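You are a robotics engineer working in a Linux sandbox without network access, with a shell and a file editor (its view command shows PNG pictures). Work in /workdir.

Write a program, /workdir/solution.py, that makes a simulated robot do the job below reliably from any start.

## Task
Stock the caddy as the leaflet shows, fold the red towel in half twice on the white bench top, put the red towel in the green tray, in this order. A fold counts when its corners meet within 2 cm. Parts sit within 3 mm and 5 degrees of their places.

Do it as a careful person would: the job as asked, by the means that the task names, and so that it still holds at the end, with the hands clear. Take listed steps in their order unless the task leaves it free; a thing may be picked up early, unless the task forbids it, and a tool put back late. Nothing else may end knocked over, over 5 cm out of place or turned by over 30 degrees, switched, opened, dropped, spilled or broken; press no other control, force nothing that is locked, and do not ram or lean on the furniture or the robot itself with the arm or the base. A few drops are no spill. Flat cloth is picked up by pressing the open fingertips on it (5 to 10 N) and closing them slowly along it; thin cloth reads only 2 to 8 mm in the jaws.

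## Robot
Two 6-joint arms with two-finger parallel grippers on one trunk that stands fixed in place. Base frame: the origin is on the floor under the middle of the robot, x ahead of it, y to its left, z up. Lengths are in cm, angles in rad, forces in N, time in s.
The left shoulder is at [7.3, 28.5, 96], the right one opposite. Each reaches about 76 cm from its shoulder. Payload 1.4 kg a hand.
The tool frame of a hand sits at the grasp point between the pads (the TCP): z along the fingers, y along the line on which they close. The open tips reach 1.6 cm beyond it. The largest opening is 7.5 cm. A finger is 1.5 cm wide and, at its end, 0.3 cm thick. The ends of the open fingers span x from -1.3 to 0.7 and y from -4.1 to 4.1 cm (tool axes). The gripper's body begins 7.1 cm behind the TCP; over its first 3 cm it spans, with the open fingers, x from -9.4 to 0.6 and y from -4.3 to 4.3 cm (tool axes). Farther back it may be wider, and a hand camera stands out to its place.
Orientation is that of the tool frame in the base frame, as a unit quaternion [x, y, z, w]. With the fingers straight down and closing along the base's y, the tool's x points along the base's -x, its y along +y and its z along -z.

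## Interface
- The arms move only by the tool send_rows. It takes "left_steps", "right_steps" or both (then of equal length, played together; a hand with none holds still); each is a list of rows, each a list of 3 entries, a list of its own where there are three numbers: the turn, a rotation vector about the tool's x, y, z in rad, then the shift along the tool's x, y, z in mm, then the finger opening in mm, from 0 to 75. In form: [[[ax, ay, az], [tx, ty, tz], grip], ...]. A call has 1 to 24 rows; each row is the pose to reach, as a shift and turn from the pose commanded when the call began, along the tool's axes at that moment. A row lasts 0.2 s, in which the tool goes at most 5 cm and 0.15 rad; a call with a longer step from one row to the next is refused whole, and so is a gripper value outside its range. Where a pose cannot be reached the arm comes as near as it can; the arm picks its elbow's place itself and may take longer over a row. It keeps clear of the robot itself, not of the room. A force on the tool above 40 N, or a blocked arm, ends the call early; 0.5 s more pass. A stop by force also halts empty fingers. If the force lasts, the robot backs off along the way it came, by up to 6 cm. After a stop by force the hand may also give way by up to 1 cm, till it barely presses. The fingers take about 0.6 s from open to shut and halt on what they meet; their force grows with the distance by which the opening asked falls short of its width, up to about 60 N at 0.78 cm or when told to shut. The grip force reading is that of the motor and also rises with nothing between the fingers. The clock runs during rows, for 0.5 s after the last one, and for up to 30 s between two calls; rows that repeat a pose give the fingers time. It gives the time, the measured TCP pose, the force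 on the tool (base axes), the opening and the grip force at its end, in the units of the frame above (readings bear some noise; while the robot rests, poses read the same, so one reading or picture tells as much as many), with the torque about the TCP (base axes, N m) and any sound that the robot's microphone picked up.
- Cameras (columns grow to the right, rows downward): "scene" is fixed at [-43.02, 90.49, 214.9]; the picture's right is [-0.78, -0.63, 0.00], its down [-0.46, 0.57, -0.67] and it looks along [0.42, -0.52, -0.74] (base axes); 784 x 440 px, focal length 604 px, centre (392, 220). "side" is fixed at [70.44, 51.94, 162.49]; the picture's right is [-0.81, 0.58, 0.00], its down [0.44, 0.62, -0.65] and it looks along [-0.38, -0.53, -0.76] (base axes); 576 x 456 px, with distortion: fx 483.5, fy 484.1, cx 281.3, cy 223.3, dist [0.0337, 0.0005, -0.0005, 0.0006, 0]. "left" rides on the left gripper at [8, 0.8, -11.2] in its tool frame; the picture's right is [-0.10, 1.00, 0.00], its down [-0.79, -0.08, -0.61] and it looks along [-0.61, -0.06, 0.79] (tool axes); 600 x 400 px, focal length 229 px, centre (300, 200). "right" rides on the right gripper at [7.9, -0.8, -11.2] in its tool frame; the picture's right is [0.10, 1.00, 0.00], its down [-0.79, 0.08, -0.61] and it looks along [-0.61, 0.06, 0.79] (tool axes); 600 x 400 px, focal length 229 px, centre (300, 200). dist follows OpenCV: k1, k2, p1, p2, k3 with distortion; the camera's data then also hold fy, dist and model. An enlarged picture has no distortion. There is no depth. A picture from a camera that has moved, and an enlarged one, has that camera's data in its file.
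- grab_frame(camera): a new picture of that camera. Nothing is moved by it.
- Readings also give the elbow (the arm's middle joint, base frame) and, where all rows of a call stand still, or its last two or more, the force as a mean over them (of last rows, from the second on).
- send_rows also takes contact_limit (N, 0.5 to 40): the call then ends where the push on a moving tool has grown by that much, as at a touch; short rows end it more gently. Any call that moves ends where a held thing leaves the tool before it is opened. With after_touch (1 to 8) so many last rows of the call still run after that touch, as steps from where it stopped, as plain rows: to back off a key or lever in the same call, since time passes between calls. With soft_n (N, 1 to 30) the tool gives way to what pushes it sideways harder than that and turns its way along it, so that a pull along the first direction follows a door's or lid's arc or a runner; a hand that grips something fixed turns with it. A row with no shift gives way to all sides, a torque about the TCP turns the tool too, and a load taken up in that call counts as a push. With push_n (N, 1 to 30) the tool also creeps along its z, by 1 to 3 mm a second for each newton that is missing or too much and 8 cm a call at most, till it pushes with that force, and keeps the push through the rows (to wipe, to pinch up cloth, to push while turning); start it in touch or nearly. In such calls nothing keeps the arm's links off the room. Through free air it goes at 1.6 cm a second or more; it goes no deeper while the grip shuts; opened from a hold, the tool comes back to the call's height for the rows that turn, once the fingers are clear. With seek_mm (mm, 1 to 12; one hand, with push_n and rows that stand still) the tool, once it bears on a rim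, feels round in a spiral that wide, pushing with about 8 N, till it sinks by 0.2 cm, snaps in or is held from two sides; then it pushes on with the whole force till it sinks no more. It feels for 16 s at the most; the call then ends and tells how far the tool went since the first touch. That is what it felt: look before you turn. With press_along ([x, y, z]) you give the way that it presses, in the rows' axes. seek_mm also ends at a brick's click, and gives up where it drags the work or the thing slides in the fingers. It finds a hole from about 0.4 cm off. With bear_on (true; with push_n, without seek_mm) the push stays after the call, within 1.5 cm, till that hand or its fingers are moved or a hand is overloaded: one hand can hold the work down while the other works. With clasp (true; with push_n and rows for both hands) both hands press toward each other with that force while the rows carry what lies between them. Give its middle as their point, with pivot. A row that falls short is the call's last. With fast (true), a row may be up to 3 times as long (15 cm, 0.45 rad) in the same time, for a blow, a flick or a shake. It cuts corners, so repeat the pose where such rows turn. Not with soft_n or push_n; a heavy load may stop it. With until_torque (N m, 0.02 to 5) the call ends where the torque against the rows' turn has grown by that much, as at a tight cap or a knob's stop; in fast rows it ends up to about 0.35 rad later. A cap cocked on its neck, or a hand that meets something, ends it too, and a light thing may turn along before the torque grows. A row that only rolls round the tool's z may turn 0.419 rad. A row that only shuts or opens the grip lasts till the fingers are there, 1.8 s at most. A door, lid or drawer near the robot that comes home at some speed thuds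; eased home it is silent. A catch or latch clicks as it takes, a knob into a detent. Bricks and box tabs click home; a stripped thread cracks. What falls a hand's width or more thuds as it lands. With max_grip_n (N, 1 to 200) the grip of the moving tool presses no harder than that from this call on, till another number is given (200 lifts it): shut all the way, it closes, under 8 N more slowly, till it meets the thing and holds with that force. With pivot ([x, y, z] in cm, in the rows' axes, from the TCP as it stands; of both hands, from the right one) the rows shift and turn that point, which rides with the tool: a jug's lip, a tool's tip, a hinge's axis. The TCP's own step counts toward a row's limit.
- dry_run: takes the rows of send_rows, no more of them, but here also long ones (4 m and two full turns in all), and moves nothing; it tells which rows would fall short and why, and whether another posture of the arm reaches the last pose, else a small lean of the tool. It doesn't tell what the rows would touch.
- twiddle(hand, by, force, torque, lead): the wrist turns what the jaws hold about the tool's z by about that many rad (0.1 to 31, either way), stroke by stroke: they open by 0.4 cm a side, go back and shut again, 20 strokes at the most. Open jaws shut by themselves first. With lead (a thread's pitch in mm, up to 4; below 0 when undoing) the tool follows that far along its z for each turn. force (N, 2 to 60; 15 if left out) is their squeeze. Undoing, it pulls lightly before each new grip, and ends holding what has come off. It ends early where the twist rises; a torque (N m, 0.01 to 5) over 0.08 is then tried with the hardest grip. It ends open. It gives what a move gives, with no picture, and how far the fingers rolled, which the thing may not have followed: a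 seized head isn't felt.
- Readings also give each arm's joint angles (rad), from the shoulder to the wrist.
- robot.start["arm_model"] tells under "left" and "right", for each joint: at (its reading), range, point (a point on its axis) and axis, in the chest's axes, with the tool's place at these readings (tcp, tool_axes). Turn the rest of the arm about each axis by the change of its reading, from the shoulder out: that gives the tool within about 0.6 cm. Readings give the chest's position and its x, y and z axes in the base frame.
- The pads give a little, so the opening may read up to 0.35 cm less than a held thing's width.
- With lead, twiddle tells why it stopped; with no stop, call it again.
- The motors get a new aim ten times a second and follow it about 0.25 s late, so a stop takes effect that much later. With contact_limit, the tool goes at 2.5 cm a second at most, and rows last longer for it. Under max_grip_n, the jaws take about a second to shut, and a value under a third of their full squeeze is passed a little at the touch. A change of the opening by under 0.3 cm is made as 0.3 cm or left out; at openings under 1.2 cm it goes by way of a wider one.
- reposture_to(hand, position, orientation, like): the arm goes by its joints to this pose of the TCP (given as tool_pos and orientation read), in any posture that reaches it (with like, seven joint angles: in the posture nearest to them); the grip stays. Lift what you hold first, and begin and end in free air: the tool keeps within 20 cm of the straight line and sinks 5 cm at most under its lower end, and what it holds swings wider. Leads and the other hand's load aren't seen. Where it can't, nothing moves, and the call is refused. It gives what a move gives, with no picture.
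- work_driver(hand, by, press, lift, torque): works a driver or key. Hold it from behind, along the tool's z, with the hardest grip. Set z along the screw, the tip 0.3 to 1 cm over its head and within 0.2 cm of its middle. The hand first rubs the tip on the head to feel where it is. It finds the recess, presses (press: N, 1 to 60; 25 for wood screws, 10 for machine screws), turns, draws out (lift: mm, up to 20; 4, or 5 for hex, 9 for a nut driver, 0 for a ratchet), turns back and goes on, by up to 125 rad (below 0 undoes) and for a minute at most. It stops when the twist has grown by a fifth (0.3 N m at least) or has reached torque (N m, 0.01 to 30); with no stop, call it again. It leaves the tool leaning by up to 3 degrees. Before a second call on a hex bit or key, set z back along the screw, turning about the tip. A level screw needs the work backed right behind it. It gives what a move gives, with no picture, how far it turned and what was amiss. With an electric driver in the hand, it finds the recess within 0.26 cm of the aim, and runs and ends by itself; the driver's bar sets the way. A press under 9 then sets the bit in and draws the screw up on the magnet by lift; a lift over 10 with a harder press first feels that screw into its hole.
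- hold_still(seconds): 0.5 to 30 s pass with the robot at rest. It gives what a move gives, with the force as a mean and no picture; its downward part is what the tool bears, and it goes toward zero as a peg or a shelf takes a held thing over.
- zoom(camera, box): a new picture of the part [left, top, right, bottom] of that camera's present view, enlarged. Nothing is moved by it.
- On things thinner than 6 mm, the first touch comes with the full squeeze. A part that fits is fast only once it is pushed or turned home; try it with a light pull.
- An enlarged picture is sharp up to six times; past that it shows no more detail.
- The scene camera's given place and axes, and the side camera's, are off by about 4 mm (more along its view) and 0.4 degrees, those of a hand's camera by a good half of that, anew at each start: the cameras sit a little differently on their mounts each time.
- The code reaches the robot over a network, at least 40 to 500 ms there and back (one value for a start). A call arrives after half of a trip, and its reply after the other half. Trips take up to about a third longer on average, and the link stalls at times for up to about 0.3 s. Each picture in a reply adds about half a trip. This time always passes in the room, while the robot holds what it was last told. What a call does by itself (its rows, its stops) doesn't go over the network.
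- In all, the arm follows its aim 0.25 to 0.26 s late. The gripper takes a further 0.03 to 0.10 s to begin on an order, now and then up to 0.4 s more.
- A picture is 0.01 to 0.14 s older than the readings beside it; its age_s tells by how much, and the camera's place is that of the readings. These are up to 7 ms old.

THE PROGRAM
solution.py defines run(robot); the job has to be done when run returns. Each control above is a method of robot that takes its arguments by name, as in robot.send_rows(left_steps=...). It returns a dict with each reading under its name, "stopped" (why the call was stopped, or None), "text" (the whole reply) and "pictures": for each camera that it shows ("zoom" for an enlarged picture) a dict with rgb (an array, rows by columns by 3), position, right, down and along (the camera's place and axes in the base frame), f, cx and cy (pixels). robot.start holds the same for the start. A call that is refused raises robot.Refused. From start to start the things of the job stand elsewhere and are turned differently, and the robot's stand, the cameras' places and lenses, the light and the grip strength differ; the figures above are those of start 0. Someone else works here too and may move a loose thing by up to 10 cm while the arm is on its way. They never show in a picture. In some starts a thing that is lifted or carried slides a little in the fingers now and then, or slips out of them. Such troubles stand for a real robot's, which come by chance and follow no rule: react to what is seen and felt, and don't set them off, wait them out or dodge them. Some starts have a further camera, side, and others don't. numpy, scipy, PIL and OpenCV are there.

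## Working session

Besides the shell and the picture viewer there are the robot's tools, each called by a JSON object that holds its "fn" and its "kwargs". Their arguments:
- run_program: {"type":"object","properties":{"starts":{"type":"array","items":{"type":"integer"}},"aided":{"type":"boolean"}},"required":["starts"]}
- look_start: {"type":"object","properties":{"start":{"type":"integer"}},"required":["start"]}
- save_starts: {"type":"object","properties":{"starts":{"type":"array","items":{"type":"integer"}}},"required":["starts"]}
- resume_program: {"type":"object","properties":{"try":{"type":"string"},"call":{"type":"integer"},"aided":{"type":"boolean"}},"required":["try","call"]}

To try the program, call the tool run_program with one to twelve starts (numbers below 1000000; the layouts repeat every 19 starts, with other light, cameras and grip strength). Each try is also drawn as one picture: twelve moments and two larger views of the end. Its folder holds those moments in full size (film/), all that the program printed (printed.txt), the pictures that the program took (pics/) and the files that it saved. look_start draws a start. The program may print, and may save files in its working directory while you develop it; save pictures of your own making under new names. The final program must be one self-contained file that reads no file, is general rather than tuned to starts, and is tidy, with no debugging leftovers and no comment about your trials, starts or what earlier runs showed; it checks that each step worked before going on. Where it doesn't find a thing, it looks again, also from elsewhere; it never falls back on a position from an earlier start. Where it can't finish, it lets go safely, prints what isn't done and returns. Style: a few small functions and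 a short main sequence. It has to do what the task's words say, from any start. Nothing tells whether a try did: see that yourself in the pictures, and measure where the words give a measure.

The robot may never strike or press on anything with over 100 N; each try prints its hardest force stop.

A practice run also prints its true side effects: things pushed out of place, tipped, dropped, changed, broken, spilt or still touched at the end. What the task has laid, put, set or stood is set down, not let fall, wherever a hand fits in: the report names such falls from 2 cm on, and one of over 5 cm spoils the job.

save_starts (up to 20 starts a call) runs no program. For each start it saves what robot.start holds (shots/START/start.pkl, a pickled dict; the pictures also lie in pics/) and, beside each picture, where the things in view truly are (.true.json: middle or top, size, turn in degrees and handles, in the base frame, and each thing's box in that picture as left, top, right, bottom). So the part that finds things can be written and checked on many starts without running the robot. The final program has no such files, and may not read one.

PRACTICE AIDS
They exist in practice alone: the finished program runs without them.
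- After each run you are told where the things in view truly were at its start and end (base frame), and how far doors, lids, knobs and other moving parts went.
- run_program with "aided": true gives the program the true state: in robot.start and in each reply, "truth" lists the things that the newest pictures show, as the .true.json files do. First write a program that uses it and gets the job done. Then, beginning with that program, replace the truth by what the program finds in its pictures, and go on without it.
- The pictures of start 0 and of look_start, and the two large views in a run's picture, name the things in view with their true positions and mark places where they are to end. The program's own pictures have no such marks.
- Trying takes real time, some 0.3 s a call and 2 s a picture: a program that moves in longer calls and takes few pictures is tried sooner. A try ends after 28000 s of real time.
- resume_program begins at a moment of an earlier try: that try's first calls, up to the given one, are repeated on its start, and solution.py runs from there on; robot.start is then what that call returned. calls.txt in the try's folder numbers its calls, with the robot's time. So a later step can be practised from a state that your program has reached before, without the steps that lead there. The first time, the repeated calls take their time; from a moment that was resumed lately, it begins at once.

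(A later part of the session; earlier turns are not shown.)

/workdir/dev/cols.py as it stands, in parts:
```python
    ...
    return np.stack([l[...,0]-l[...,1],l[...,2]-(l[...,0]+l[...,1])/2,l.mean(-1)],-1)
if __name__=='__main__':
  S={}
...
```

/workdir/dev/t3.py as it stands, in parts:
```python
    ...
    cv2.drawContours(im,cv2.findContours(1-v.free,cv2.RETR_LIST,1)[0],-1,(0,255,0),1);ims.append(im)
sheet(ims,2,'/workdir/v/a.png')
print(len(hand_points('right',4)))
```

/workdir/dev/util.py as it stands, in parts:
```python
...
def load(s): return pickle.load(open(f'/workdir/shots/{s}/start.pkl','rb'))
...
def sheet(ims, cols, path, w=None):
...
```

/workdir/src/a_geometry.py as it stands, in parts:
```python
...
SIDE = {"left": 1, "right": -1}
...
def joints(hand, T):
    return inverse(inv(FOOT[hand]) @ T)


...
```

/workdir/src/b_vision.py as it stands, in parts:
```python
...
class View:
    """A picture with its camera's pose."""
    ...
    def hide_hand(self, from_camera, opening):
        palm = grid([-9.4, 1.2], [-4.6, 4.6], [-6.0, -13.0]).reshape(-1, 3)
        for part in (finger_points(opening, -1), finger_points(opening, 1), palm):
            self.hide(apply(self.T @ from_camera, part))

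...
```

```bash
cd /workdir/dev; python3 - <<'E'
from lib import *
for s in (0,9):
    F=pickle.load(open(f'../runs/005_start{s}/fric.pkl','rb'))
    A=F[11][2]
    print('start',s,joints('right',A))
    for ax,k,G,M,q in F:
        if s==9 and ax in(1,2): continue
        qc,qm=joints('right',G),joints('right',M)
        print(ax,k,'pos',((M[:3,3]-A[:3,3])*10).round(1),'lag',np.rint((qm-qc)*1000).astype(int),'q',np.rint((qm-joints('right',A))*1000).astype(int))
E
```

```text
start 0 [-0.25  0.46  1.44  0.88  1.67 -0.17]
0 1 pos [ 0.8 -1.8  2.8] lag [ -5 -10   5  -5   3  -7] q [-4 -5 -2 -2  2 -7]
0 2 pos [ 1.2 -1.2  2.4] lag [ -3 -11   9  -4   2  -7] q [-2 -2 -5  0  1 -5]
0 3 pos [ 2.4 -1.8  1.4] lag [-5 -9  8 -5  2 -8] q [ -3   6 -13   2   1  -6]
0 4 pos [ 3.3 -1.6  1.4] lag [ -4 -10  10  -5   1  -6] q [ -2   9 -17   3   0  -3]
0 5 pos [ 5.6 -1.6  1.4] lag [-5 -5  3 -3  3 -5] q [ -1  18 -31   8   2  -2]
0 6 pos [ 6.8 -1.3  2. ] lag [-4 -6  2 -1  3 -5] q [  0  23 -40  12   2  -1]
0 5 pos [ 6.  -0.8  1.5] lag [-2 -5  2 -2  3 -4] q [  1  19 -33   9   1   0]
0 4 pos [ 5.1 -1.2  0.4] lag [-4  0  0 -2  5 -5] q [ -1  19 -28   7   4  -2]
0 3 pos [ 3.5 -0.2 -0.8] lag [-1  1  2 -1  3 -5] q [  1  15 -19   5   3  -3]
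0 2 pos [ 1.9 -0.2 -1.9] lag [-1  4  1  0  2 -3] q [  0  13 -13   5   1  -2]
0 1 pos [ 0.3 -0.  -1.9] lag [-1  2  4  0  2 -3] q [ 0  7 -3  2  2 -2]
0 0 pos [ 0.1 -0.6 -0.9] lag [-2  4 -3  2  2 -2] q [-2  4 -3  2  2 -2]
0 -1 pos [-1.2  0.1 -1. ] lag [ 0  5 -4  4  1  0] q [-1  0  3  2  2 -1]
0 -2 pos [-3.1  0.4 -2. ] lag [ 0  2  4 -1  1  0] q [-2 -7 18 -6  2 -1]
0 -3 pos [-4.   0.4 -2. ] lag [ 0  3  2 -1  1  0] q [ -2 -11  23  -7   2  -2]
0 -4 pos [-4.8  0.4 -1.9] lag [0 5 0 0 1 1] q [ -3 -14  27  -8   2  -2]
0 -5 pos [-5.8  0.8 -2. ] lag [ 1  6 -2  1  3  1] q [ -3 -17  32  -9   4  -2]
0 -6 pos [-6.9  0.1 -1.9] lag [-1  7 -3  2  4  0] q [ -5 -21  37 -11   5  -5]
0 -4 pos [-6.6  0.5 -2.1] lag [-1 -2 10 -3  1  0] q [ -3 -20  37 -11   2  -3]
0 -2 pos [-2.7 -0.   1.1] lag [-1 -6  6 -5  2 -2] q [ -2 -16  20  -9   3  -3]
0 0 pos [-0.5 -0.9  0.5] lag [-3 -6  8 -7  3 -4] q [-3 -6  8 -7  3 -4]
1 1 pos [-0.1  0.6  0.4] lag [-2 -5  7 -7  2 -3] q [ 1 -6  8 -8  1 -1]
1 2 pos [-0.1  0.8  0.4] lag [-4 -4  5 -6  3 -5] q [ 1 -6  9 -8  1  0]
1 3 pos [-0.2  1.1  0.4] lag [-7 -3  4 -5  4 -7] q [ 2 -7 10 -8  1  0]
1 4 pos [0.2 3.2 0.2] lag [-5 -2  3 -5  6 -8] q [ 6 -7 11 -9  2  3]
1 5 pos [0.7 5.  0.1] lag [-4  0  1 -5  8 -8] q [10 -7 10 -9  3  5]
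1 6 pos [0.9 6.6 0.3] lag [-2  0  1 -5  5 -5] q [ 15  -8  12 -10  -1  11]
1 5 pos [0.8 6.1 0.3] lag [-1  1 -1 -1  6 -4] q [13 -6  8 -6  1  9]
1 4 pos [0.6 5.4 0.1] lag [ 0 -2  4 -6  6 -1] q [ 11  -7  12 -10   2  10]
1 3 pos [0.5 4.6 0.3] lag [ 1 -1  2 -3  5  0] q [ 9 -5  7 -5  2  8]
1 2 pos [0.1 3.5 0.2] lag [ 1 -5  8 -8  3  0] q [ 7 -8 12 -9  1  6]
1 1 pos [0.4 2.7 0.7] lag [ 2 -5  5 -5  3  1] q [ 5 -6  7 -6  2  4]
1 0 pos [-0.   1.   0.9] lag [ 2 -6  7 -6  1  2] q [ 2 -6  7 -6  1  2]
1 -1 pos [ 0.1 -0.1  0.6] lag [ 2 -6  7 -7  1  3] q [-1 -5  6 -6  2  0]
1 -2 pos [ 0.1 -1.6  0.7] lag [  2  -8  11 -11  -1   2] q [-4 -6  7 -9  1 -3]
1 -3 pos [-0.4 -3.6  0.4] lag [ 0 -7 10 -8  0  0] q [-9 -3  4 -6  2 -8]
1 -4 pos [-0.2 -3.6  0.4] lag [ 3 -8 11 -9 -2  3] q [-8 -2  3 -5  2 -7]
1 -5 pos [ 0.4 -5.5  1.5] lag [ 2 -8  7 -8 -3  4] q [-12  -1  -3  -3   2  -9]
1 -6 pos [ 0.2 -6.7  1.5] lag [ 3 -8  8 -8 -5  3] q [-14   0  -4  -3   1 -13]
1 -4 pos [ 0.2 -5.7  1.7] lag [-1 -5  1 -2 -2 -3] q [-12   1  -7   1   2 -13]
1 -2 pos [ 0.4 -4.3  1.6] lag [-4 -2 -2 -1  1 -5] q [-10   0  -6   1   3 -11]
1 0 pos [-0.4 -1.1 -0.4] lag [-2  0  2 -1 -1 -4] q [-2  0  2 -1 -1 -4]
2 1 pos [-0.5 -1.1 -0.4] lag [-2  0  7 -6 -1 -4] q [-2  0  2 -1 -1 -4]
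2 2 pos [-0.9 -1.  -0.4] lag [-3  1  9 -8  1 -5] q [-3  0  1  2  1 -5]
2 3 pos [-1.1 -0.6  0.8] lag [-2  2  8 -4  0 -4] q [-2  1 -5  9  0 -4]
2 4 pos [-1.3 -0.9  0.5] lag [ -3   2  14 -10   1  -5] q [-3  0 -3  8  1 -5]
2 5 pos [-0.6 -1.1  3. ] lag [-3  2  9 -8  1 -5] q [ -3   0 -13  15   1  -5]
2 6 pos [-0.5 -0.8  4.7] lag [-2  0 10 -9  1 -4] q [ -2  -2 -16  19   1  -4]
2 5 pos [-0.4 -1.   4.4] lag [-3  2  3 -2  1 -4] q [ -3   1 -19  21   1  -4]
2 4 pos [-0.4 -1.3  3.3] lag [-3  1  5 -5  2 -5] q [ -3  -1 -12  14   2  -5]
2 3 pos [ 0.1 -1.   3.4] lag [-2  0  1 -3  0 -4] q [ -2  -1 -11  11   0  -4]
2 2 pos [-0.  -0.9  2.2] lag [-2  2 -2  1  1 -4] q [ -2   1 -10  10   1  -4]
2 1 pos [ 0.4 -1.5  2. ] lag [-3 -1 -2 -1  0 -4] q [-3 -1 -6  3  0 -4]
2 0 pos [-0.4 -0.7  0.4] lag [-2  0 -1  2  1 -4] q [-2  0 -1  2  1 -4]
2 -1 pos [-0.6 -0.6 -0.7] lag [-2 -1  0  2  1 -3] q [-2 -1  4 -2  1 -3]
2 -2 pos [-0.4 -0.9 -1.1] lag [-3 -2 -1  3  2 -4] q [-3 -1  7 -6  2 -4]
2 -3 pos [-0.1 -0.5 -1.2] lag [-1 -2 -6  6 -1 -3] q [-1 -1  7 -7 -1 -3]
2 -4 pos [-0.3 -0.5 -3.7] lag [-2 -2 -1  2  1 -3] q [ -2   0  16 -16   1  -3]
2 -5 pos [ 0.1 -1.  -3.9] lag [-2 -5  0  0  1 -4] q [ -2  -2  20 -23   1  -4]
2 -6 pos [ 0.1 -0.7 -5.2] lag [-1 -5  1 -1  0 -3] q [ -1  -2  25 -28   0  -3]
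2 -4 pos [ 0.1 -0.6 -4.9] lag [-1 -4  8 -9  0 -3] q [ -1  -2  24 -27   0  -3]
2 -2 pos [-0.5 -0.4 -3.7] lag [-2 -2  9 -8  1 -3] q [ -2  -1  17 -17   1  -3]
2 0 pos [-1.2 -0.5 -2. ] lag [-2 -3 12 -8  1 -4] q [-2 -3 12 -8  1 -4]
3 8 pos [18.9 -0.5  0.8] lag [ -2 -11  16 -11   3  -5] q [   9   69 -105   28   -1    6]
6 8 pos [18.9 -0.5  1. ] lag [ -3 -11  15 -10   6  -6] q [   8   69 -106   29    1    5]
3 0 pos [-0.3  0.8 -3. ] lag [ 1  4  5 -4  1 -1] q [ 1  4  5 -4  1 -1]
6 0 pos [-0.1  0.7 -3.1] lag [ 1  5  4 -4  1 -1] q [ 1  5  4 -4  1 -1]
3 -8 pos [-19.6   0.7  -0.9] lag [ 3  3 -1  0 -4  4] q [-10 -73 108 -32   1  -8]
6 -8 pos [-19.7   0.5  -1.2] lag [ 2  5 -2  1 -4  4] q [-10 -72 106 -30   1  -8]
3 0 pos [-1.1 -0.9  1.1] lag [ -3 -11  13  -9   1  -2] q [ -3 -11  13  -9   1  -2]
6 0 pos [-1.  -0.9  1.3] lag [ -3 -11  12  -8   1  -2] q [ -3 -11  12  -8   1  -2]
4 8 pos [-0.4 19.8 -1.8] lag [-2  2  3 -2  5 -5] q [ 45 -17  32 -15 -12  39]
7 8 pos [-0.6 19.9 -2.2] lag [-3  2  5 -4  7 -6] q [ 44 -17  34 -17  -9  39]
4 0 pos [-1.   0.2  1.3] lag [  0 -12  13  -9   0   0] q [  0 -12  13  -9   0   0]
7 0 pos [-1.   0.2  1.4] lag [  1 -10  11  -6  -3   3] q [  1 -10  11  -6  -3   3]
4 -8 pos [ -1.2 -19.5   0.1] lag [  1 -11  18 -13  -3   3] q [-45  12 -18   4  13 -40]
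7 -8 pos [ -1.2 -19.6   0.2] lag [  2 -12  18 -13  -5   3] q [-45  12 -17   3  11 -40]
4 0 pos [-1.1 -0.8 -3.3] lag [-4  3  8 -5  5 -5] q [-4  3  8 -5  5 -5]
7 0 pos [-1.  -0.6 -3.5] lag [-3  4  8 -5  5 -5] q [-3  4  8 -5  5 -5]
5 8 pos [ 0.1  0.1 15.9] lag [-1  6  6 -7  4 -4] q [ -1   2 -67  71   4  -4]
8 8 pos [ 0.2  0.1 15.8] lag [-1  7  6 -7  4 -4] q [ -1   3 -68  71   4  -4]
5 0 pos [ 1.9 -0.5  2.4] lag [-2  1 -9  2  5 -4] q [-2  1 -9  2  5 -4]
8 0 pos [ 1.7 -0.6  1.8] lag [-2  0 -6  0  5 -4] q [-2  0 -6  0  5 -4]
5 -8 pos [  0.9  -0.2 -16.3] lag [-2 -7 -3  1  5 -4] q [ -2   3  62 -74   5  -4]
8 -8 pos [  0.8  -0.3 -16.6] lag [-2 -5 -5  3  5 -4] q [ -2   5  61 -72   5  -4]
5 0 pos [-1.2  0.4 -3.6] lag [-1  2 11 -7  4 -4] q [-1  2 11 -7  4 -4]
8 0 pos [-1.2  0.3 -3.7] lag [-1  2 11 -7  4 -5] q [-1  2 11 -7  4 -5]
start 9 [-0.02  0.83  0.83  1.07  1.6  -0.01]
0 1 pos [1.  0.2 1.9] lag [ 1 -3 -2  2 -1 -1] q [  1   5 -16   9  -1  -1]
0 2 pos [2.1 0.2 2.7] lag [ 1 -6  1  1 -1 -1] q [  1  10 -29  14  -1  -1]
0 3 pos [3.6 0.  2.9] lag [ 0 -7  3 -2 -1 -1] q [  0  18 -42  18  -1  -1]
0 4 pos [ 5.  -0.1  2.7] lag [ 0 -6  1 -2 -1 -2] q [  0  28 -59  25  -1  -1]
0 5 pos [6.7 0.1 1.9] lag [ 1 -3  0 -3 -1 -1] q [  1  40 -77  32  -1  -1]
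0 6 pos [ 6.9 -1.8  2.4] lag [-3 -6  3 -1  0 -1] q [ -3  46 -91  41   0  -1]
0 5 pos [ 5.3 -0.3 -1.9] lag [ 0 -4 14 -8 -1 -2] q [  0  39 -63  26  -1  -2]
0 4 pos [ 4.1  0.  -3.1] lag [ 0  2  7 -4 -1 -2] q [  1  36 -53  23  -1  -1]
0 3 pos [ 3.  -1.1 -3.3] lag [-2  3  7 -4 -1 -2] q [ -2  28 -38  16  -1  -2]
0 2 pos [ 1.1  0.9 -3.7] lag [ 2  1 11 -4 -1 -2] q [  2  18 -19   9  -1  -2]
0 1 pos [-0.2  0.3 -3.2] lag [ 1 -3 16 -8 -1 -1] q [ 1  6  2 -1 -1 -1]
0 0 pos [-0.7  0.  -2.8] lag [ 0  7 -2  4 -1 -2] q [ 0  7 -2  4 -1 -2]
0 -1 pos [-2.2  0.3 -2.5] lag [ 1  5  0  4 -1 -1] q [ 1 -3 14 -2 -1 -1]
0 -2 pos [-3.7  0.1 -2.8] lag [ 1  3  5  1 -1 -1] q [  1 -13  33 -11  -1  -1]
0 -3 pos [-4.1 -0.1 -3.3] lag [ 0  4  5 -3 -1 -2] q [  0 -20  47 -21  -1  -2]
0 -4 pos [-5.3 -1.1 -2.3] lag [-2  5  0  2 -1 -2] q [ -2 -27  55 -22   0  -2]
0 -5 pos [-7.2  0.2 -3. ] lag [ 1  3  5  1 -1 -1] q [  1 -35  73 -29  -1  -1]
0 -6 pos [-7.7 -0.1 -3.3] lag [ 0  4  5 -3 -1 -2] q [  0 -42  86 -38  -1  -2]
0 -4 pos [-5.8  0.5  0.3] lag [ 1 -3  3  2 -1 -1] q [  1 -34  58 -22  -1  -1]
0 -2 pos [-3.   0.9  1.6] lag [ 2 -9 11 -6 -1 -2] q [  2 -25  39 -18  -1  -2]
0 0 pos [-0.6  0.   1.7] lag [  0 -12  16 -10  -1  -1] q [  0 -12  16 -10  -1  -1]
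3 8 pos [17.  -0.7  1.8] lag [ -1 -19  28  -5   0  -5] q [   0  163 -309  150    0   -4]
6 8 pos [19.4 -0.4  6.1] lag [  0 -17  10  -3   0  -4] q [   0  164 -327  153    0   -3]
3 0 pos [ 1.2 -1.1 -5.7] lag [-2 13 -2 -5  0 -4] q [-2 13 -2 -5  0 -4]
6 0 pos [-0.8 -0.4 -7.2] lag [ 0 12  5 -2  0 -4] q [ 0 12  5 -2  0 -4]
3 -8 pos [-17.9   0.5  -1.3] lag [ 2  6 -3 -7 -1 -2] q [   1 -113  202  -94   -1   -3]
6 -8 pos [-18.4  -0.1  -2.4] lag [ 0  8 -4 -4  0 -4] q [   0 -110  201  -91    0   -4]
3 0 pos [0.7 0.6 1.7] lag [ 2 -4  1 -4 -1 -4] q [ 2 -4  1 -4 -1 -4]
6 0 pos [0.9 0.2 1.4] lag [ 1 -2  0 -4 -1 -3] q [ 1 -2  0 -4 -1 -3]
4 8 pos [ 0.8 20.6  1.4] lag [ 2 -3  1 -4 -1 -4] q [ 42  -3   1  -5 -17  33]
7 8 pos [ 0.9 20.6  1.1] lag [ 1 -3  2 -5  1 -4] q [ 41  -2   2  -6 -15  33]
4 0 pos [1.1 2.1 0.7] lag [ 5 -2  3 -7 -5  3] q [ 5 -2  3 -7 -5  3]
7 0 pos [1.1 2.1 0.7] lag [ 5 -2  3 -7 -5  3] q [ 5 -2  3 -7 -5  3]
4 -8 pos [  0.3 -18.5   0.5] lag [ 5 -2  2 -3 -6  2] q [-36   4  -8   3  10 -35]
7 -8 pos [  0.3 -18.5   0.8] lag [ 5 -5  7 -6 -7  4] q [-36   1  -3  -1   9 -33]
4 0 pos [-0.4 -0.5 -3.1] lag [ -1  -2  15 -11   0  -4] q [ -1  -2  15 -11   0  -4]
7 0 pos [-0.4 -0.5 -2.9] lag [ -1  -2  14 -10   0  -4] q [ -1  -2  14 -10   0  -4]
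5 8 pos [-1.6 -0.3 21.4] lag [  0 -22  36 -20   0  -4] q [   0    8 -100   85    0   -4]
8 8 pos [-1.6 -0.1 21.8] lag [  0 -22  33 -18   0  -4] q [   0    9 -102   87    0   -4]
5 0 pos [-1.3  0.  -4.3] lag [ 0  1 13 -6  2 -4] q [ 0  1 13 -6  2 -4]
8 0 pos [-1.2 -0.3 -4. ] lag [  0  -2  18 -10   0  -4] q [  0  -2  18 -10   0  -4]
5 -8 pos [  0.4  -0.2 -21.6] lag [ 0  5 -3  0  0 -4] q [  0  -8 100 -90   0  -4]
8 -8 pos [  0.4  -0.3 -21.6] lag [ 0  5 -3  0  0 -4] q [  0  -8 100 -90   0  -4]
5 0 pos [-0.8  0.2 -3.1] lag [  1  -5  20 -14  -1  -3] q [  1  -5  20 -14  -1  -3]
8 0 pos [-0.3  0.  -1.4] lag [ 0  0  5 -3 -1 -3] q [ 0  0  5 -3 -1 -3]
```

```bash
cd /workdir/runs; for s in 0 3 7 12; do echo == $s; awk '/gripped/{f=1;n=$4; w=$6} /settle/&&f{print n,w,$5,$6,$7,$8,$9,$10,$11,$12,$13;f=0} /seek/{print "   seek"} /STOP/{print "   " $8,$9,$10,$11,$12,$13,$14,$15,$16,$17}' 005_start$s/printed.txt; done | cut -c1-100; cd ../dev; cat > vw.py <<'E'
from lib import *
import sys
def views(run):
    out=[]
    with open(glob.glob(f'/workdir/runs/{run}')[0]+'/views.pkl','rb') as f:
        while True:
            try: out.append(pickle.load(f))
            except EOFError: return out
def img(e): return cv2.imdecode(e['png'],1)
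def mkview(e):
    v=View(e['cam'],dict(e['pic'],rgb=img(e)),e['T'],e['white'])
    if e['cam'] in SIDE: v.hide_hand(inv(e['mounts'][e['cam']]),e['now'][e['cam']+'_width'])
    return v
def tile(i,label,H=300):
    h,w=i.shape[:2]
    if w>1.5*h: i=i[:,(w-int(1.5*h))//2:][:,:int(1.5*h)]
    i=cv2.resize(i,(int(i.shape[1]*H/h),H),interpolation=cv2.INTER_AREA).copy();cv2.putText(i,label,(5,16),0,.5,(255,255,0),1);return i
if __name__=='__main__':
    ims=[]
    for run in sys.argv[1].split(','):
        for e in views(run):
            n,tag,cam=e['n'],e['tag'],e['cam'];name=e['extra'].get('name')
            if eval(sys.argv[2]): ims.append(tile(img(e),f"{run.split('t')[-1]}:{n} {cam} {tag}",int(sys.argv[4]) if len(sys.argv)>4 else 260))
    sheet(ims,int(sys.argv[3]) if len(sys.argv)>3 else 4,'/workdir/v/a.png');print(len(ims))
E
python3 - <<'E'
from vw import *
for e in views('005_start3'):
    if e['tag']=='stuck': print(e['now']['text'][-420:]);break
V=views('005_start12');print([e for e in V if e['tag']=='placed'][0]['now'].keys())
E
python3 vw.py 005_start3 "tag in('low','grip','hover','placed') and name in('spray','lotion','horn','grey','yellow')"
```

```text
== 0
spray 3.42 [ 0.21 -0.13 -0.05] [-0.14 -0.34 -0.16]  
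   2 (right hand): the force on the tool changed by
   seek
   1 (right hand): the force on the tool passed its
lotion 4.41 [ 0.62 -0.35 0.43] [ 0.04 -1.35 0.09] 
   4 (right hand): the force on the tool changed by
horn 3.91 [ 0.06 -0.04 -0.02] [-0.01 -0.14 -0.25]  
   2 (right hand): the force on the tool changed by
   seek
grey 0.0 [ 2.21 -0.08 2.3 ] [-5.17 1.32 1.47] 
   3 (right hand): the force on the tool changed by
   seek
   3 (right hand): the force on the tool passed its
teal 0.0 [-0.17 0.04 0.48] [-0.59 -0.23 0.38]   
   5 (right hand): the force on the tool changed by
yellow 2.47 [-0. -0.05 -0.3 ] [-0.22 -0.22 0.26]  
blue 2.47 [-0.03 -0.07 -0.23] [-0.03 0.11 0.25]   
green 2.47 [-0.05 -0.09 -0.16] [ 0.07 -0.15 0.33]  
pink 2.47 [ 0.1 0.09 -0.16] [-0.09 -0.51 -0.16]  
== 3
spray 3.44 [ 0.34 -0.33 0.4 ] [-0.04 -0.77 0.01] 
   2 (right hand): the force on the tool changed by
   seek
lotion 4.44 [-0.52 0.4 1.3 ] [-0.49 0.37 0.31]  
   3 (right hand): the force on the tool changed by
   3 (right hand): it sank and bears again, or is
   seek
horn 3.92 [ 0.45 -0.11 0.57] [ 0.76 -0.58 -0.39] 
   2 (right hand): the force on the tool changed by
   seek
grey 2.16 [1.49 0.02 1.27] [-3.99 1.19 2.02]   
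   1 (right hand): the force on the tool changed by
   3 (right hand): it sank and bears again, or is
   seek
teal 2.16 [-0.11 -0.28 -0.05] [ 0.47 -0.4 -0.05]  
   2 (right hand): the force on the tool changed by
   seek
yellow 2.52 [0.1 0.53 1.06] [-3.64 0.82 0.55]   
   4 (right hand): the force on the tool changed by
   seek
   1 (right hand): the force on the tool passed its
blue 2.48 [ 0.33 -0.08 -0. ] [-0.88 -0.56 0.03] 
green 2.48 [ 0.46 -0.07 -0.09] [ 0.55 -0.94 -0.42] 
pink 2.48 [ 0.45 -0.06 -0.01] [ 0.51 -0.69 -0.52] 
== 7
spray 3.44 [ 0.16 -0.18 -0.15] [-0.03 -0.31 -0.05]  
lotion 4.43 [ 0.54 -0.15 0.39] [ 0.05 -1.28 -0.06] 
   5 (right hand): the force on the tool changed by
   seek
horn 0.0 [ 4.69 -0.16 4.92] [ 7.22 -6.94 -3.64] 
   2 (right hand): the force on the tool changed by
   seek
grey 2.17 [ 0.38 -0.63 -0.11] [-1.45 0.09 1.25]  
teal 2.17 [ 0.2 -1.72 0.32] [-0.88 -2.05 0.95]  
   6 (right hand): the force on the tool changed by
   seek
yellow 2.51 [0.97 1.95 0.79] [-5. -1.06 1.65]   
   4 (right hand): the force on the tool changed by
   3 (right hand): it sank and bears again, or is
   seek
blue 0.02 [-0.16 -0.09 -0.25] [-0.22 0.13 -0.05]   
green 2.47 [-0.06 0.01 -0.18] [-0.33 0. -0.19]   
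pink 2.47 [ 0.03 -0.05 -0.07] [-0.12 -0.12 -0.18]  
== 12
spray 3.4 [ 0.5 -0.23 0.67] [-0.1 -1.05 0. ] 
   2 (right hand): the force on the tool changed by
   seek
lotion 4.35 [-0.44 0.02 1.33] [-0.19 0.27 -0.28]   
   2 (right hand): the force on the tool changed by
   3 (right hand): the held thing left the tool; the
   seek
horn 3.91 [ 0.28 -0.22 0.26] [-0.12 -0.38 0.24]  
   2 (right hand): the force on the tool changed by
   seek
grey 2.17 [-0.28 -0.11 0.56] [-0.97 2.32 1.13]   
   2 (right hand): the force on the tool changed by
   seek
   5 (right hand): the held thing left the tool; the
int angles: [-0.23, 1.087, 0.0, 0.709, 0.995, 1.555, -0.086]
right_elbow: [30.71, -35.8, 108.3]
right joints allow a turn about the tool's z of: [2.094, -1.92]
chest position: [0.02, 0.0, 96.01]
chest axes: [[1.0, 0.0, 0.0], [0.0, 1.0, 0.0], [0.0, 0.0, 1.0]]
stopped in row 2 (right hand): the force on the tool changed by as much as was asked; the commanded pose now lies on the row's line, as far along as the tool got
dict_keys(['stopped', 'text', 't', 'left_tool_pos', 'left_orientation', 'left_ft_force', 'left_moment', 'left_width', 'left_gripper_force', 'left_joint angles', 'left_elbow', 'right_tool_pos', 'right_orientation', 'right_ft_force', 'right_moment', 'right_width', 'right_gripper_force', 'right_joint angles', 'right_elbow', "right joints allow a turn about the tool's z of", 'chest position', 'chest axes', 'truth'])
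20
```

View /workdir/v/a.png

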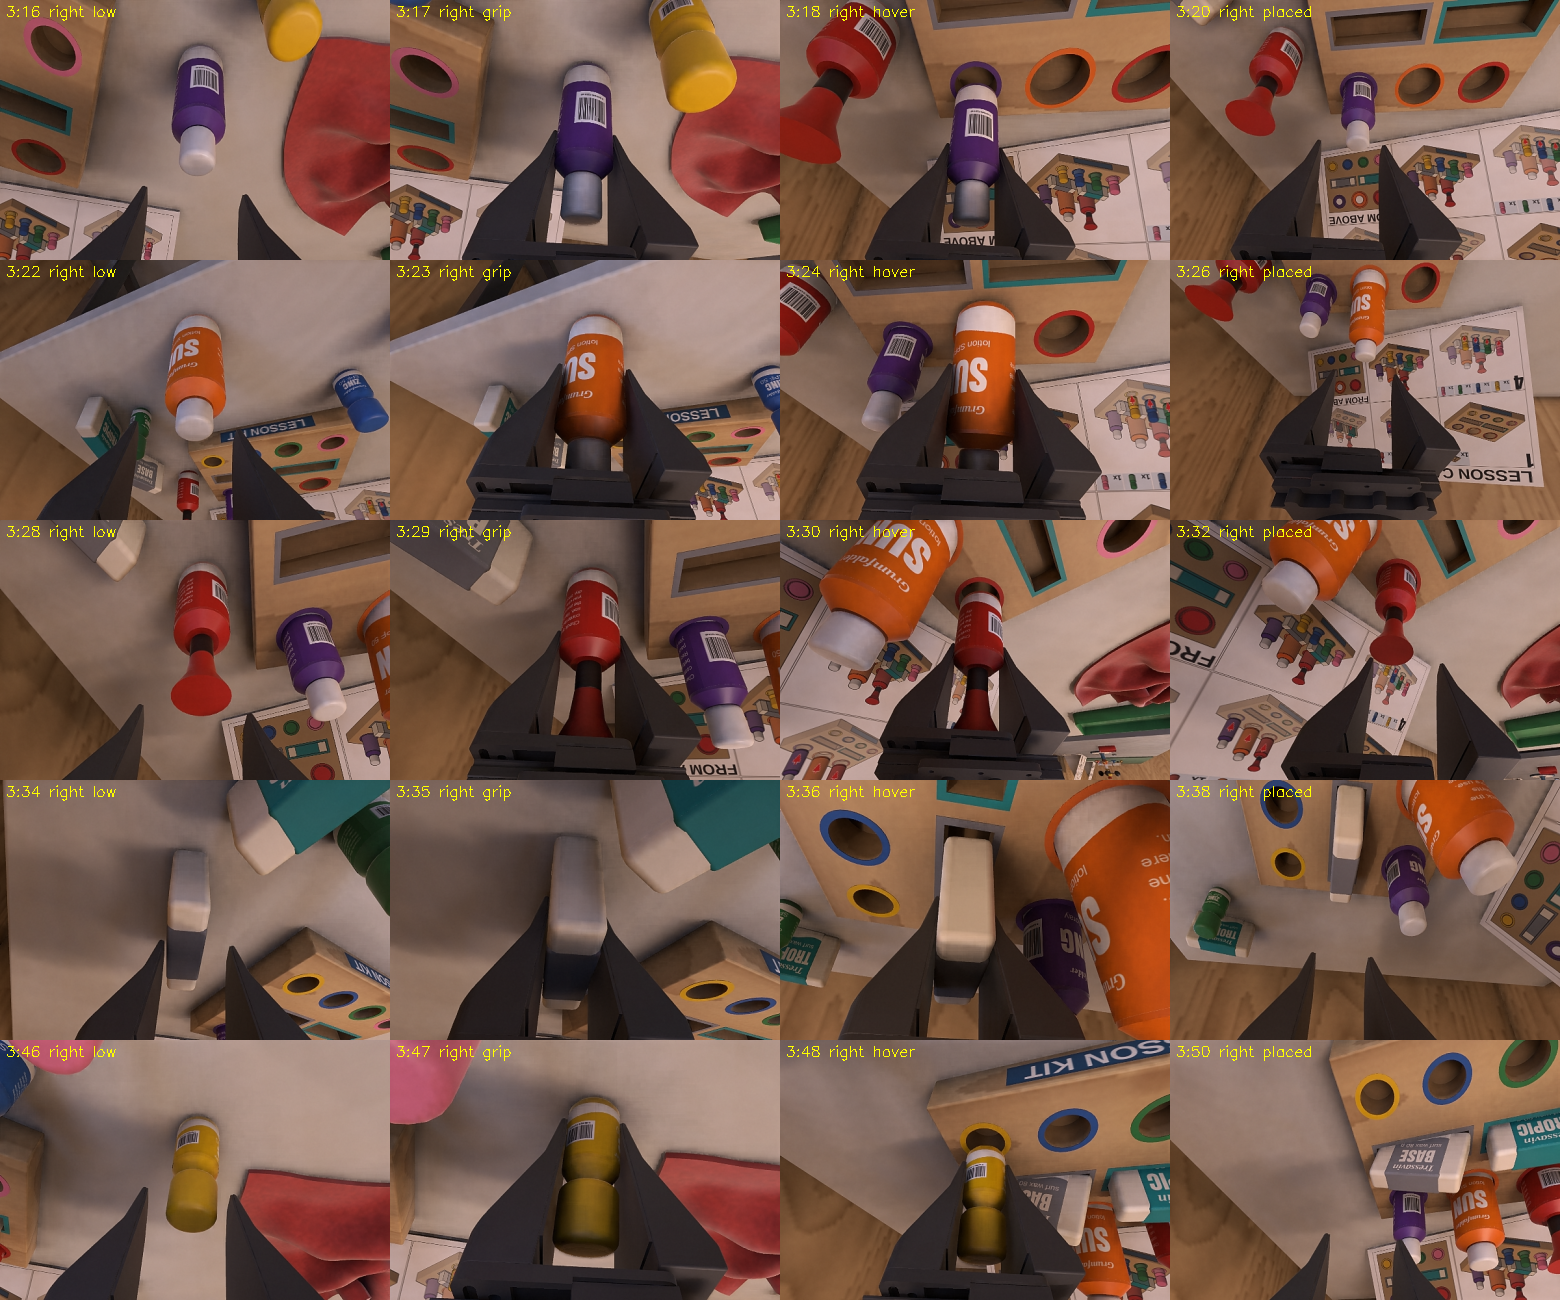

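```bash
cd /workdir/runs; for s in 0 7 9 12; do echo == $s; grep -A9 "lotion gripped" 005_start$s/printed.txt | sed 's/array//g; s/stopped in row//; s/; the commanded.*//; s/t: [0-9.]* left_tool.*//' | cut -c1-130 | grep -v "placed\|STOP\|horn"; done; for s in 13 14 4 2 18; do echo == $s; cut -c1-170 005_start$s/printed.txt | sed -n 2,16p; done
```

```text
== 0
[180 274 p24] lotion gripped 4.41 24.6 (([ 26.54, -50.21,  74.  ]), -70.0, 0) [ 26.64 -50.11  74.  ]
[187 286 p25]   settle [ 0.62 -0.35  0.43] [ 0.04 -1.35  0.09]
[189 288 p25]   settle [ 0.02  0.11 -0.04] [-0.11 -1.32 -0.02]
[190 293 p25]   settle [-0.14  0.02 -0.16] [ 0.02 -1.1  -0.04]
[192 297 p25]   settle [ 0.23 -0.05  0.48] [-0.12 -1.57 -0.  ]
[192 298 p26]   hover true miss (([-0.1,  0.1, -0.5]), (-20.0, 2)) F [-0.2, 0.7, -1.0]
[194 304 p26]   down [-0.25  0.05 -1.58] [-0.1 -0.  -1.6] F [0.3, 0.8, -1.3]
== 7
[89 167 p22] lotion gripped 4.43 22.8 (([ 25.28, -56.11,  74.  ]), 258.0, 0) [ 25.18 -56.11  74.  ]
[98 186 p23]   settle [ 0.54 -0.15  0.39] [ 0.05 -1.28 -0.06]
[100 190 p23]   settle [-0.02  0.06 -0.19] [-0.06 -1.15 -0.03]
[102 193 p23]   settle [ 0.04 -0.02  0.08] [-0.06 -1.15 -0.03]
[102 195 p24]   hover true miss (([ 0.3, -0. ,  0.3]), (-10.0, 1)) F [-7.4, 0.8, -1.7]
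[104 200 p24]   down [ 0.91  0.04 -0.33] [ 1.1 -0.  -0. ] F [2.6, 0.3, 0.4]
[123 239 p25]   seek [ 2.01  0.01 -0.59] (([ 1.1, -0. , -0.1]), 7) 
== 9
[173 290 p23] lotion gripped 4.28 21.7 (([ 44.55, -31.6 ,  74.  ]), 7.0, 0) [ 44.55 -31.8   74.  ]
[180 302 p24]   settle [ 0.33 -0.38  0.99] [ 1.47 -1.12 -0.44]
[181 304 p24]   settle [ 0.64 -0.19  0.96] [ 1.38 -2.43 -0.29]
[183 307 p24]   settle [ 0.6  -0.09  0.99] [ 1.49 -4.05 -0.29]
[184 309 p24]   settle [ 0.36 -0.05  0.94] [ 1.71 -5.22 -0.33]
[184 310 p25]   hover true miss (([-0.5,  0.1, -0.9]), (11.0, 10)) F [4.2, 1.1, 2.3]
[186 312 p25]   down [-0.34  0.23 -0.19] [-0.5  0.1 -0.2] F [0.0, -0.9, -0.6]
[192 321 p26]   seek [ 2.29  0.15 -1.39] (([ 2.4,  0.1, -2.3]), 42) 
== 12
[91 171 p23] lotion gripped 4.35 23.6 (([ 34.17, -11.  ,  74.  ]), 72.0, 0) [ 34.57 -11.99  74.  ]
[100 185 p24]   settle [-0.44  0.02  1.33] [-0.19  0.27 -0.28]
[101 188 p24]   settle [0.51 0.   1.  ] [-0.25 -1.15 -0.41]
[103 192 p24]   settle [ 1.32 -0.15  0.95] [-0.15 -3.96 -0.24]
[105 195 p24]   settle [ 0.78 -0.11  1.13] [-0.08 -5.94 -0.29]
[105 196 p25]   hover true miss (([-0.6,  0.3, -1. ]), (41.0, 20)) F [-6.9, -1.0, 0.7]
[106 198 p25]   down [-0.82  0.06 -0.3 ] [-0.6  0.3 -0.3] F [1.2, -0.6, 0.8]
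[109 205 p26]   seek [ 1.11 -0.15 -2.01] (([ 2.8 ,  0.11, -3.3 ]), 66) 
== 13
[46 79 p18] start w 7.5 7.5 [[34.5, 17.6, 74.3], [47.5, 12.0, 74.4], [55.2, 0.2, 77.5], [27.7, -2.1, 74.3]] 0.37 79.5
[58 109 p18]   pinch left 74.99 [74.31 74.33] [ 0.82 -0.86  0.24] 0.46
[68 156 p18]   pinch right 74.96 [74.57 74.59] [1.09 0.58 0.53] 0.26
[73 180 p21] hang1 w 0.43 0.19 [[25.6, 26.0, 103.2], [28.9, 25.2, 83.2], [30.1, -4.3, 75.5], [25.2, -4.4, 103.1]] 0.21 106.7
[79 201 p22] laid1 w 0.43 0.19 [[55.1, 25.8, 74.6], [42.8, 22.8, 74.3], [31.5, -5.1, 74.3], [53.0, -4.2, 74.8]] 0.64 78.1
[97 244 p25] flat1 w 7.5 7.46 [[55.5, 26.7, 75.0], [42.8, 22.8, 74.3], [31.4, -5.1, 74.3], [54.8, -3.8, 75.6]] 0.66 78.0
[112 280 p25]   pinch left 74.42 [74.39 74.36] [-0.02  0.18  0.37] 0.5
[122 320 p25]   pinch right 74.73 [74.71 74.75] [-0.21  0.52  0.72] 0.25
[124 340 p28] lift2 w 0.31 0.24 [[54.7, 27.6, 74.9], [43.0, 22.4, 74.6], [31.8, -5.9, 74.3], [54.2, -4.0, 75.7]] 0.62 77.9
[126 345 p28] STOP stopped in row 4 (right hand): the held thing left the tool; the commanded pose is now the measured one
[126 350 p31] hang2 w 0.31 0.0 [[51.0, 29.6, 76.1], [43.0, 23.5, 75.5], [31.8, -5.8, 74.3], [54.4, -3.9, 75.5]] 0.59 82.1
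[132 375 p35] half w 0.31 0.0 [[37.6, 31.4, 74.3], [40.1, 27.8, 75.0], [22.5, 13.3, 74.3], [42.7, 15.8, 75.4]] 0.27 87.4
[138 403 p38] fold1 held w 0.31 0.0 [[36.8, 32.0, 74.4], [39.6, 29.2, 74.5], [22.1, 14.0, 74.3], [42.7, 15.7, 75.4]] 0.31 80.4
[148 425 p41] fold1 w 7.46 7.48 [[37.3, 32.1, 74.5], [39.9, 29.1, 74.8], [22.1, 14.0, 74.3], [42.7, 15.7, 75.4]] 0.31 81.2
[163 470 p41]   pinch left 75.23 [74.68 74.7 ] [0.96 0.49 0.47] 0.74
== 14
[44 94 p18] start w 7.5 7.5 [[39.2, 17.4, 74.3], [53.6, 15.2, 74.3], [63.8, 7.5, 76.7], [38.4, -1.3, 74.3]] 0.34 79.6
[61 151 p18]   pinch left 74.92 [73.99 74.01] [ 0.75 -0.37  0.01] 0.42
[67 176 p18]   pinch right 75.06 [74.65 74.68] [1.85 0.99 0.58] 0.32
[72 203 p21] hang1 w 0.38 0.3 [[34.6, 25.9, 104.9], [34.9, 25.3, 78.5], [36.2, -6.4, 76.5], [35.9, -4.2, 102.0]] 0.27 105.3
[78 228 p22] laid1 w 0.38 0.29 [[65.5, 25.1, 78.4], [42.5, 30.1, 74.3], [40.5, -8.4, 74.7], [64.2, -3.7, 74.4]] 0.6 79.0
[86 251 p25] flat1 w 7.5 7.5 [[69.2, 23.8, 77.1], [42.5, 30.2, 74.3], [40.4, -8.4, 74.8], [65.6, -2.2, 75.2]] 0.62 78.6
[98 281 p25]   pinch left 74.02 [74.01 74.01] [ 0.32 -0.27 -0.  ] 0.34
[105 303 p25]   pinch right 74.41 [74.36 74.4 ] [0.7  0.29 0.38] 0.38
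[106 314 p28] lift2 w 0.34 0.38 [[69.3, 24.2, 76.5], [41.8, 29.8, 76.4], [39.4, -9.4, 76.1], [63.9, -4.7, 75.2]] 0.63 78.2
[110 334 p31] hang2 w 0.34 0.38 [[28.0, 28.2, 79.3], [33.9, 26.3, 103.8], [34.7, -5.0, 102.9], [33.0, -6.0, 77.3]] 0.24 104.7
[114 357 p35] half w 0.34 0.38 [[31.5, 30.8, 74.3], [50.7, 26.0, 85.1], [50.6, -5.3, 84.2], [35.6, -7.5, 74.3]] 0.47 86.0
[120 388 p38] fold1 held w 0.34 0.38 [[31.5, 30.7, 74.3], [33.7, 27.4, 74.8], [36.1, -4.8, 75.2], [35.4, -7.4, 74.3]] 0.38 78.2
[137 440 p41] fold1 w 7.48 7.5 [[30.6, 30.5, 74.3], [32.5, 23.3, 75.9], [33.1, -2.5, 74.7], [35.4, -7.5, 74.3]] 0.42 77.8
[148 472 p41]   pinch left 74.33 [74.34 74.35] [ 0.43 -0.8   0.36] 0.86
[148 482 p43] lift3 w 0.83 7.5 [[30.9, 32.0, 74.9], [32.5, 25.0, 78.0], [32.3, 1.0, 74.7], [34.1, -4.5, 74.3]] 0.38 79.6
== 4
[43 92 p18] start w 7.5 7.5 [[33.3, 6.8, 74.3], [47.7, 7.6, 74.3], [59.2, 2.6, 76.8], [36.3, -12.4, 74.3]] 0.35 80.1
[58 145 p18]   pinch left 74.94 [74.22 74.21] [ 1.48 -0.77  0.06] 0.69
[67 189 p18]   pinch right 74.92 [74.4 74.4] [1.06 1.05 0.36] 0.44
[72 211 p21] hang1 w 0.37 0.39 [[30.2, 21.6, 104.1], [24.8, 20.1, 77.9], [31.4, -12.5, 78.4], [31.1, -8.7, 103.2]] 0.26 104.2
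[78 234 p22] laid1 w 0.37 0.39 [[58.3, 21.1, 75.0], [33.4, 23.1, 74.3], [35.1, -14.2, 74.4], [59.4, -9.4, 74.5]] 0.6 77.6
[86 257 p25] flat1 w 7.5 7.47 [[60.3, 19.8, 76.3], [33.3, 23.2, 74.3], [34.9, -14.1, 74.4], [59.6, -9.1, 76.7]] 0.6 77.4
[97 280 p25]   pinch left 74.41 [74.39 74.39] [ 0.56 -0.21  0.54] 0.41
[101 292 p25] STOP stopped in row 4 (right hand): the held thing left the tool; the commanded pose is now the measured one
[101 292 p25]   pinch right 74.37 [74.35 74.37] [-0.24 -0.4   0.6 ] 1.15
[102 300 p28] lift2 w 0.3 0.09 [[59.8, 20.3, 76.3], [35.5, 23.6, 77.1], [34.8, -14.1, 74.4], [59.6, -9.1, 76.7]] 0.61 78.6
[106 317 p31] hang2 w 0.3 0.09 [[23.4, 18.9, 78.0], [29.8, 21.9, 104.3], [23.3, 1.0, 74.5], [53.0, 2.8, 74.4]] 0.43 105.2
[110 332 p35] half w 0.3 0.09 [[27.7, 18.5, 74.3], [46.7, 21.8, 85.9], [23.3, 1.0, 74.5], [52.9, 2.9, 74.4]] 0.46 86.7
[115 353 p38] fold1 held w 0.3 0.09 [[27.9, 17.9, 74.3], [30.9, 21.4, 74.8], [23.3, 1.0, 74.5], [52.9, 2.9, 74.4]] 0.45 79.8
[124 378 p41] fold1 w 7.5 7.47 [[28.5, 18.0, 74.3], [28.7, 20.5, 75.3], [23.2, 1.2, 74.5], [52.6, 3.0, 74.4]] 0.45 79.7
[133 409 p41]   pinch left 75.75 [75.71 75.79] [ 0.26 -0.07  1.74] 1.2
== 2
[51 105 p18] start w 7.5 7.5 [[46.7, 23.8, 74.3], [59.8, 18.3, 74.3], [68.3, 6.8, 76.8], [41.0, 3.6, 74.3]] 0.37 79.5
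[71 160 p18]   pinch left 75.04 [74.27 74.29] [ 1.19 -0.75  0.19] 0.7
[81 212 p18]   pinch right 74.99 [74.15 74.18] [1.74 1.16 0.07] 0.35
[86 240 p21] hang1 w 0.66 0.33 [[40.8, 31.0, 103.4], [34.1, 30.9, 82.2], [44.9, -0.1, 74.5], [40.6, 1.2, 102.0]] 0.27 105.5
[93 267 p22] laid1 w 0.64 0.31 [[70.1, 31.3, 74.6], [49.0, 19.4, 77.6], [49.1, -0.7, 74.3], [69.4, 2.0, 74.8]] 0.51 78.6
[108 308 p25] flat1 w 7.5 7.44 [[72.3, 30.5, 74.4], [49.0, 19.2, 77.2], [49.2, -0.7, 74.3], [71.9, 2.7, 75.0]] 0.53 78.8
[120 333 p25] STOP stopped in row 6 (left hand): the held thing left the tool; the commanded pose is now the measured one
[120 333 p25]   pinch left 74.46 [74.46 74.43] [-0.1  -0.07  0.78] 0.81
[126 352 p25] STOP stopped in row 6 (right hand): the held thing left the tool; the commanded pose is now the measured one
[126 352 p25]   pinch right 74.89 [74.46 74.53] [0.03 0.34 0.73] 1.21
[127 371 p28] lift2 w 0.24 0.31 [[71.5, 31.1, 74.3], [50.0, 18.9, 79.0], [50.6, -0.4, 74.3], [70.9, 0.8, 75.1]] 0.5 80.0
[133 398 p31] hang2 w 0.22 0.31 [[44.7, 28.0, 74.9], [36.1, 33.4, 85.4], [39.1, 5.5, 100.8], [37.4, 6.3, 83.2]] 0.15 106.4
[138 425 p35] half w 0.22 0.31 [[46.9, 28.5, 74.7], [46.0, 31.4, 74.4], [55.8, 5.4, 82.5], [46.7, 5.6, 74.3]] 0.27 88.1
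[144 452 p38] fold1 held w 0.22 0.31 [[46.6, 28.1, 74.2], [44.5, 31.1, 74.3], [50.9, 8.3, 74.9], [48.6, 6.1, 74.3]] 0.25 79.9
[155 482 p41] fold1 w 7.5 7.48 [[47.6, 30.0, 74.9], [46.4, 33.2, 74.3], [50.3, 10.5, 74.9], [48.4, 7.9, 74.3]] 0.26 80.9
== 18
[54 95 p19] start w 7.5 7.5 [[22.4, 8.9, 74.3], [36.9, 13.8, 74.3], [48.7, 10.3, 76.9], [27.4, -5.4, 74.3]] 0.34 79.9
[63 104 p19]   pinch left 85.84 [85.7 85.7] [-0.24  0.32 11.65] 3.5
[68 111 p19]   pinch right 84.61 [82.57 82.57] [1.31 1.06 4.9 ] 0.0
[70 119 p22] hang1 w 0.0 0.0 [[22.4, 8.9, 74.3], [36.9, 13.8, 74.3], [48.7, 10.3, 76.9], [27.4, -5.4, 74.3]] 0.34 79.9
[73 125 p23] laid1 w 0.0 0.0 [[22.4, 8.9, 74.3], [36.9, 13.8, 74.3], [48.7, 10.3, 76.9], [27.4, -5.4, 74.3]] 0.34 79.9
[81 154 p26] flat1 w 7.5 7.5 [[22.3, 9.0, 74.3], [36.9, 13.8, 74.3], [48.7, 10.3, 76.9], [27.4, -5.6, 74.3]] 0.34 79.9
[90 188 p26] STOP stopped in row 6 (left hand): the held thing left the tool; the commanded pose is now the measured one
[90 188 p26]   pinch left 75.45 [75.23 75.21] [6.8  0.71 1.35] 1.4
[92 199 p26]   pinch right 76.95 [76.93 76.88] [ -2.84 -37.13   2.9 ] 3.9
[97 231 p29] lift2 w 0.72 0.0 [[17.3, 12.1, 74.3], [33.9, 12.6, 74.7], [42.8, 10.4, 74.3], [22.2, -5.7, 74.3]] 0.33 80.4
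[104 265 p32] hang2 w 0.53 0.0 [[20.6, 29.3, 94.4], [26.1, 18.5, 77.6], [20.3, 23.9, 79.8], [20.5, 28.1, 85.7]] 0.13 106.3
[109 288 p36] half w 0.5 0.0 [[37.3, 31.8, 78.4], [28.0, 18.8, 74.3], [25.7, 23.5, 74.4], [30.2, 27.1, 74.3]] 0.2 88.3
[116 323 p39] fold1 held w 0.53 0.0 [[35.0, 31.3, 76.6], [31.8, 17.4, 74.4], [27.4, 19.2, 74.3], [30.4, 27.7, 74.3]] 0.23 81.3
[126 348 p42] fold1 w 7.47 7.45 [[34.8, 31.4, 76.3], [31.9, 17.4, 74.3], [27.4, 19.2, 74.3], [30.4, 27.7, 74.3]] 0.25 81.3
[136 383 p42] STOP stopped in row 3 (left hand): the held thing left the tool; the commanded pose is now the measured one
```

```bash
cd /workdir/dev; python3 vw.py 005_start14,005_start13 "n>14 and n<42 and cam=='scene'" 5 250
```

```text
18
```

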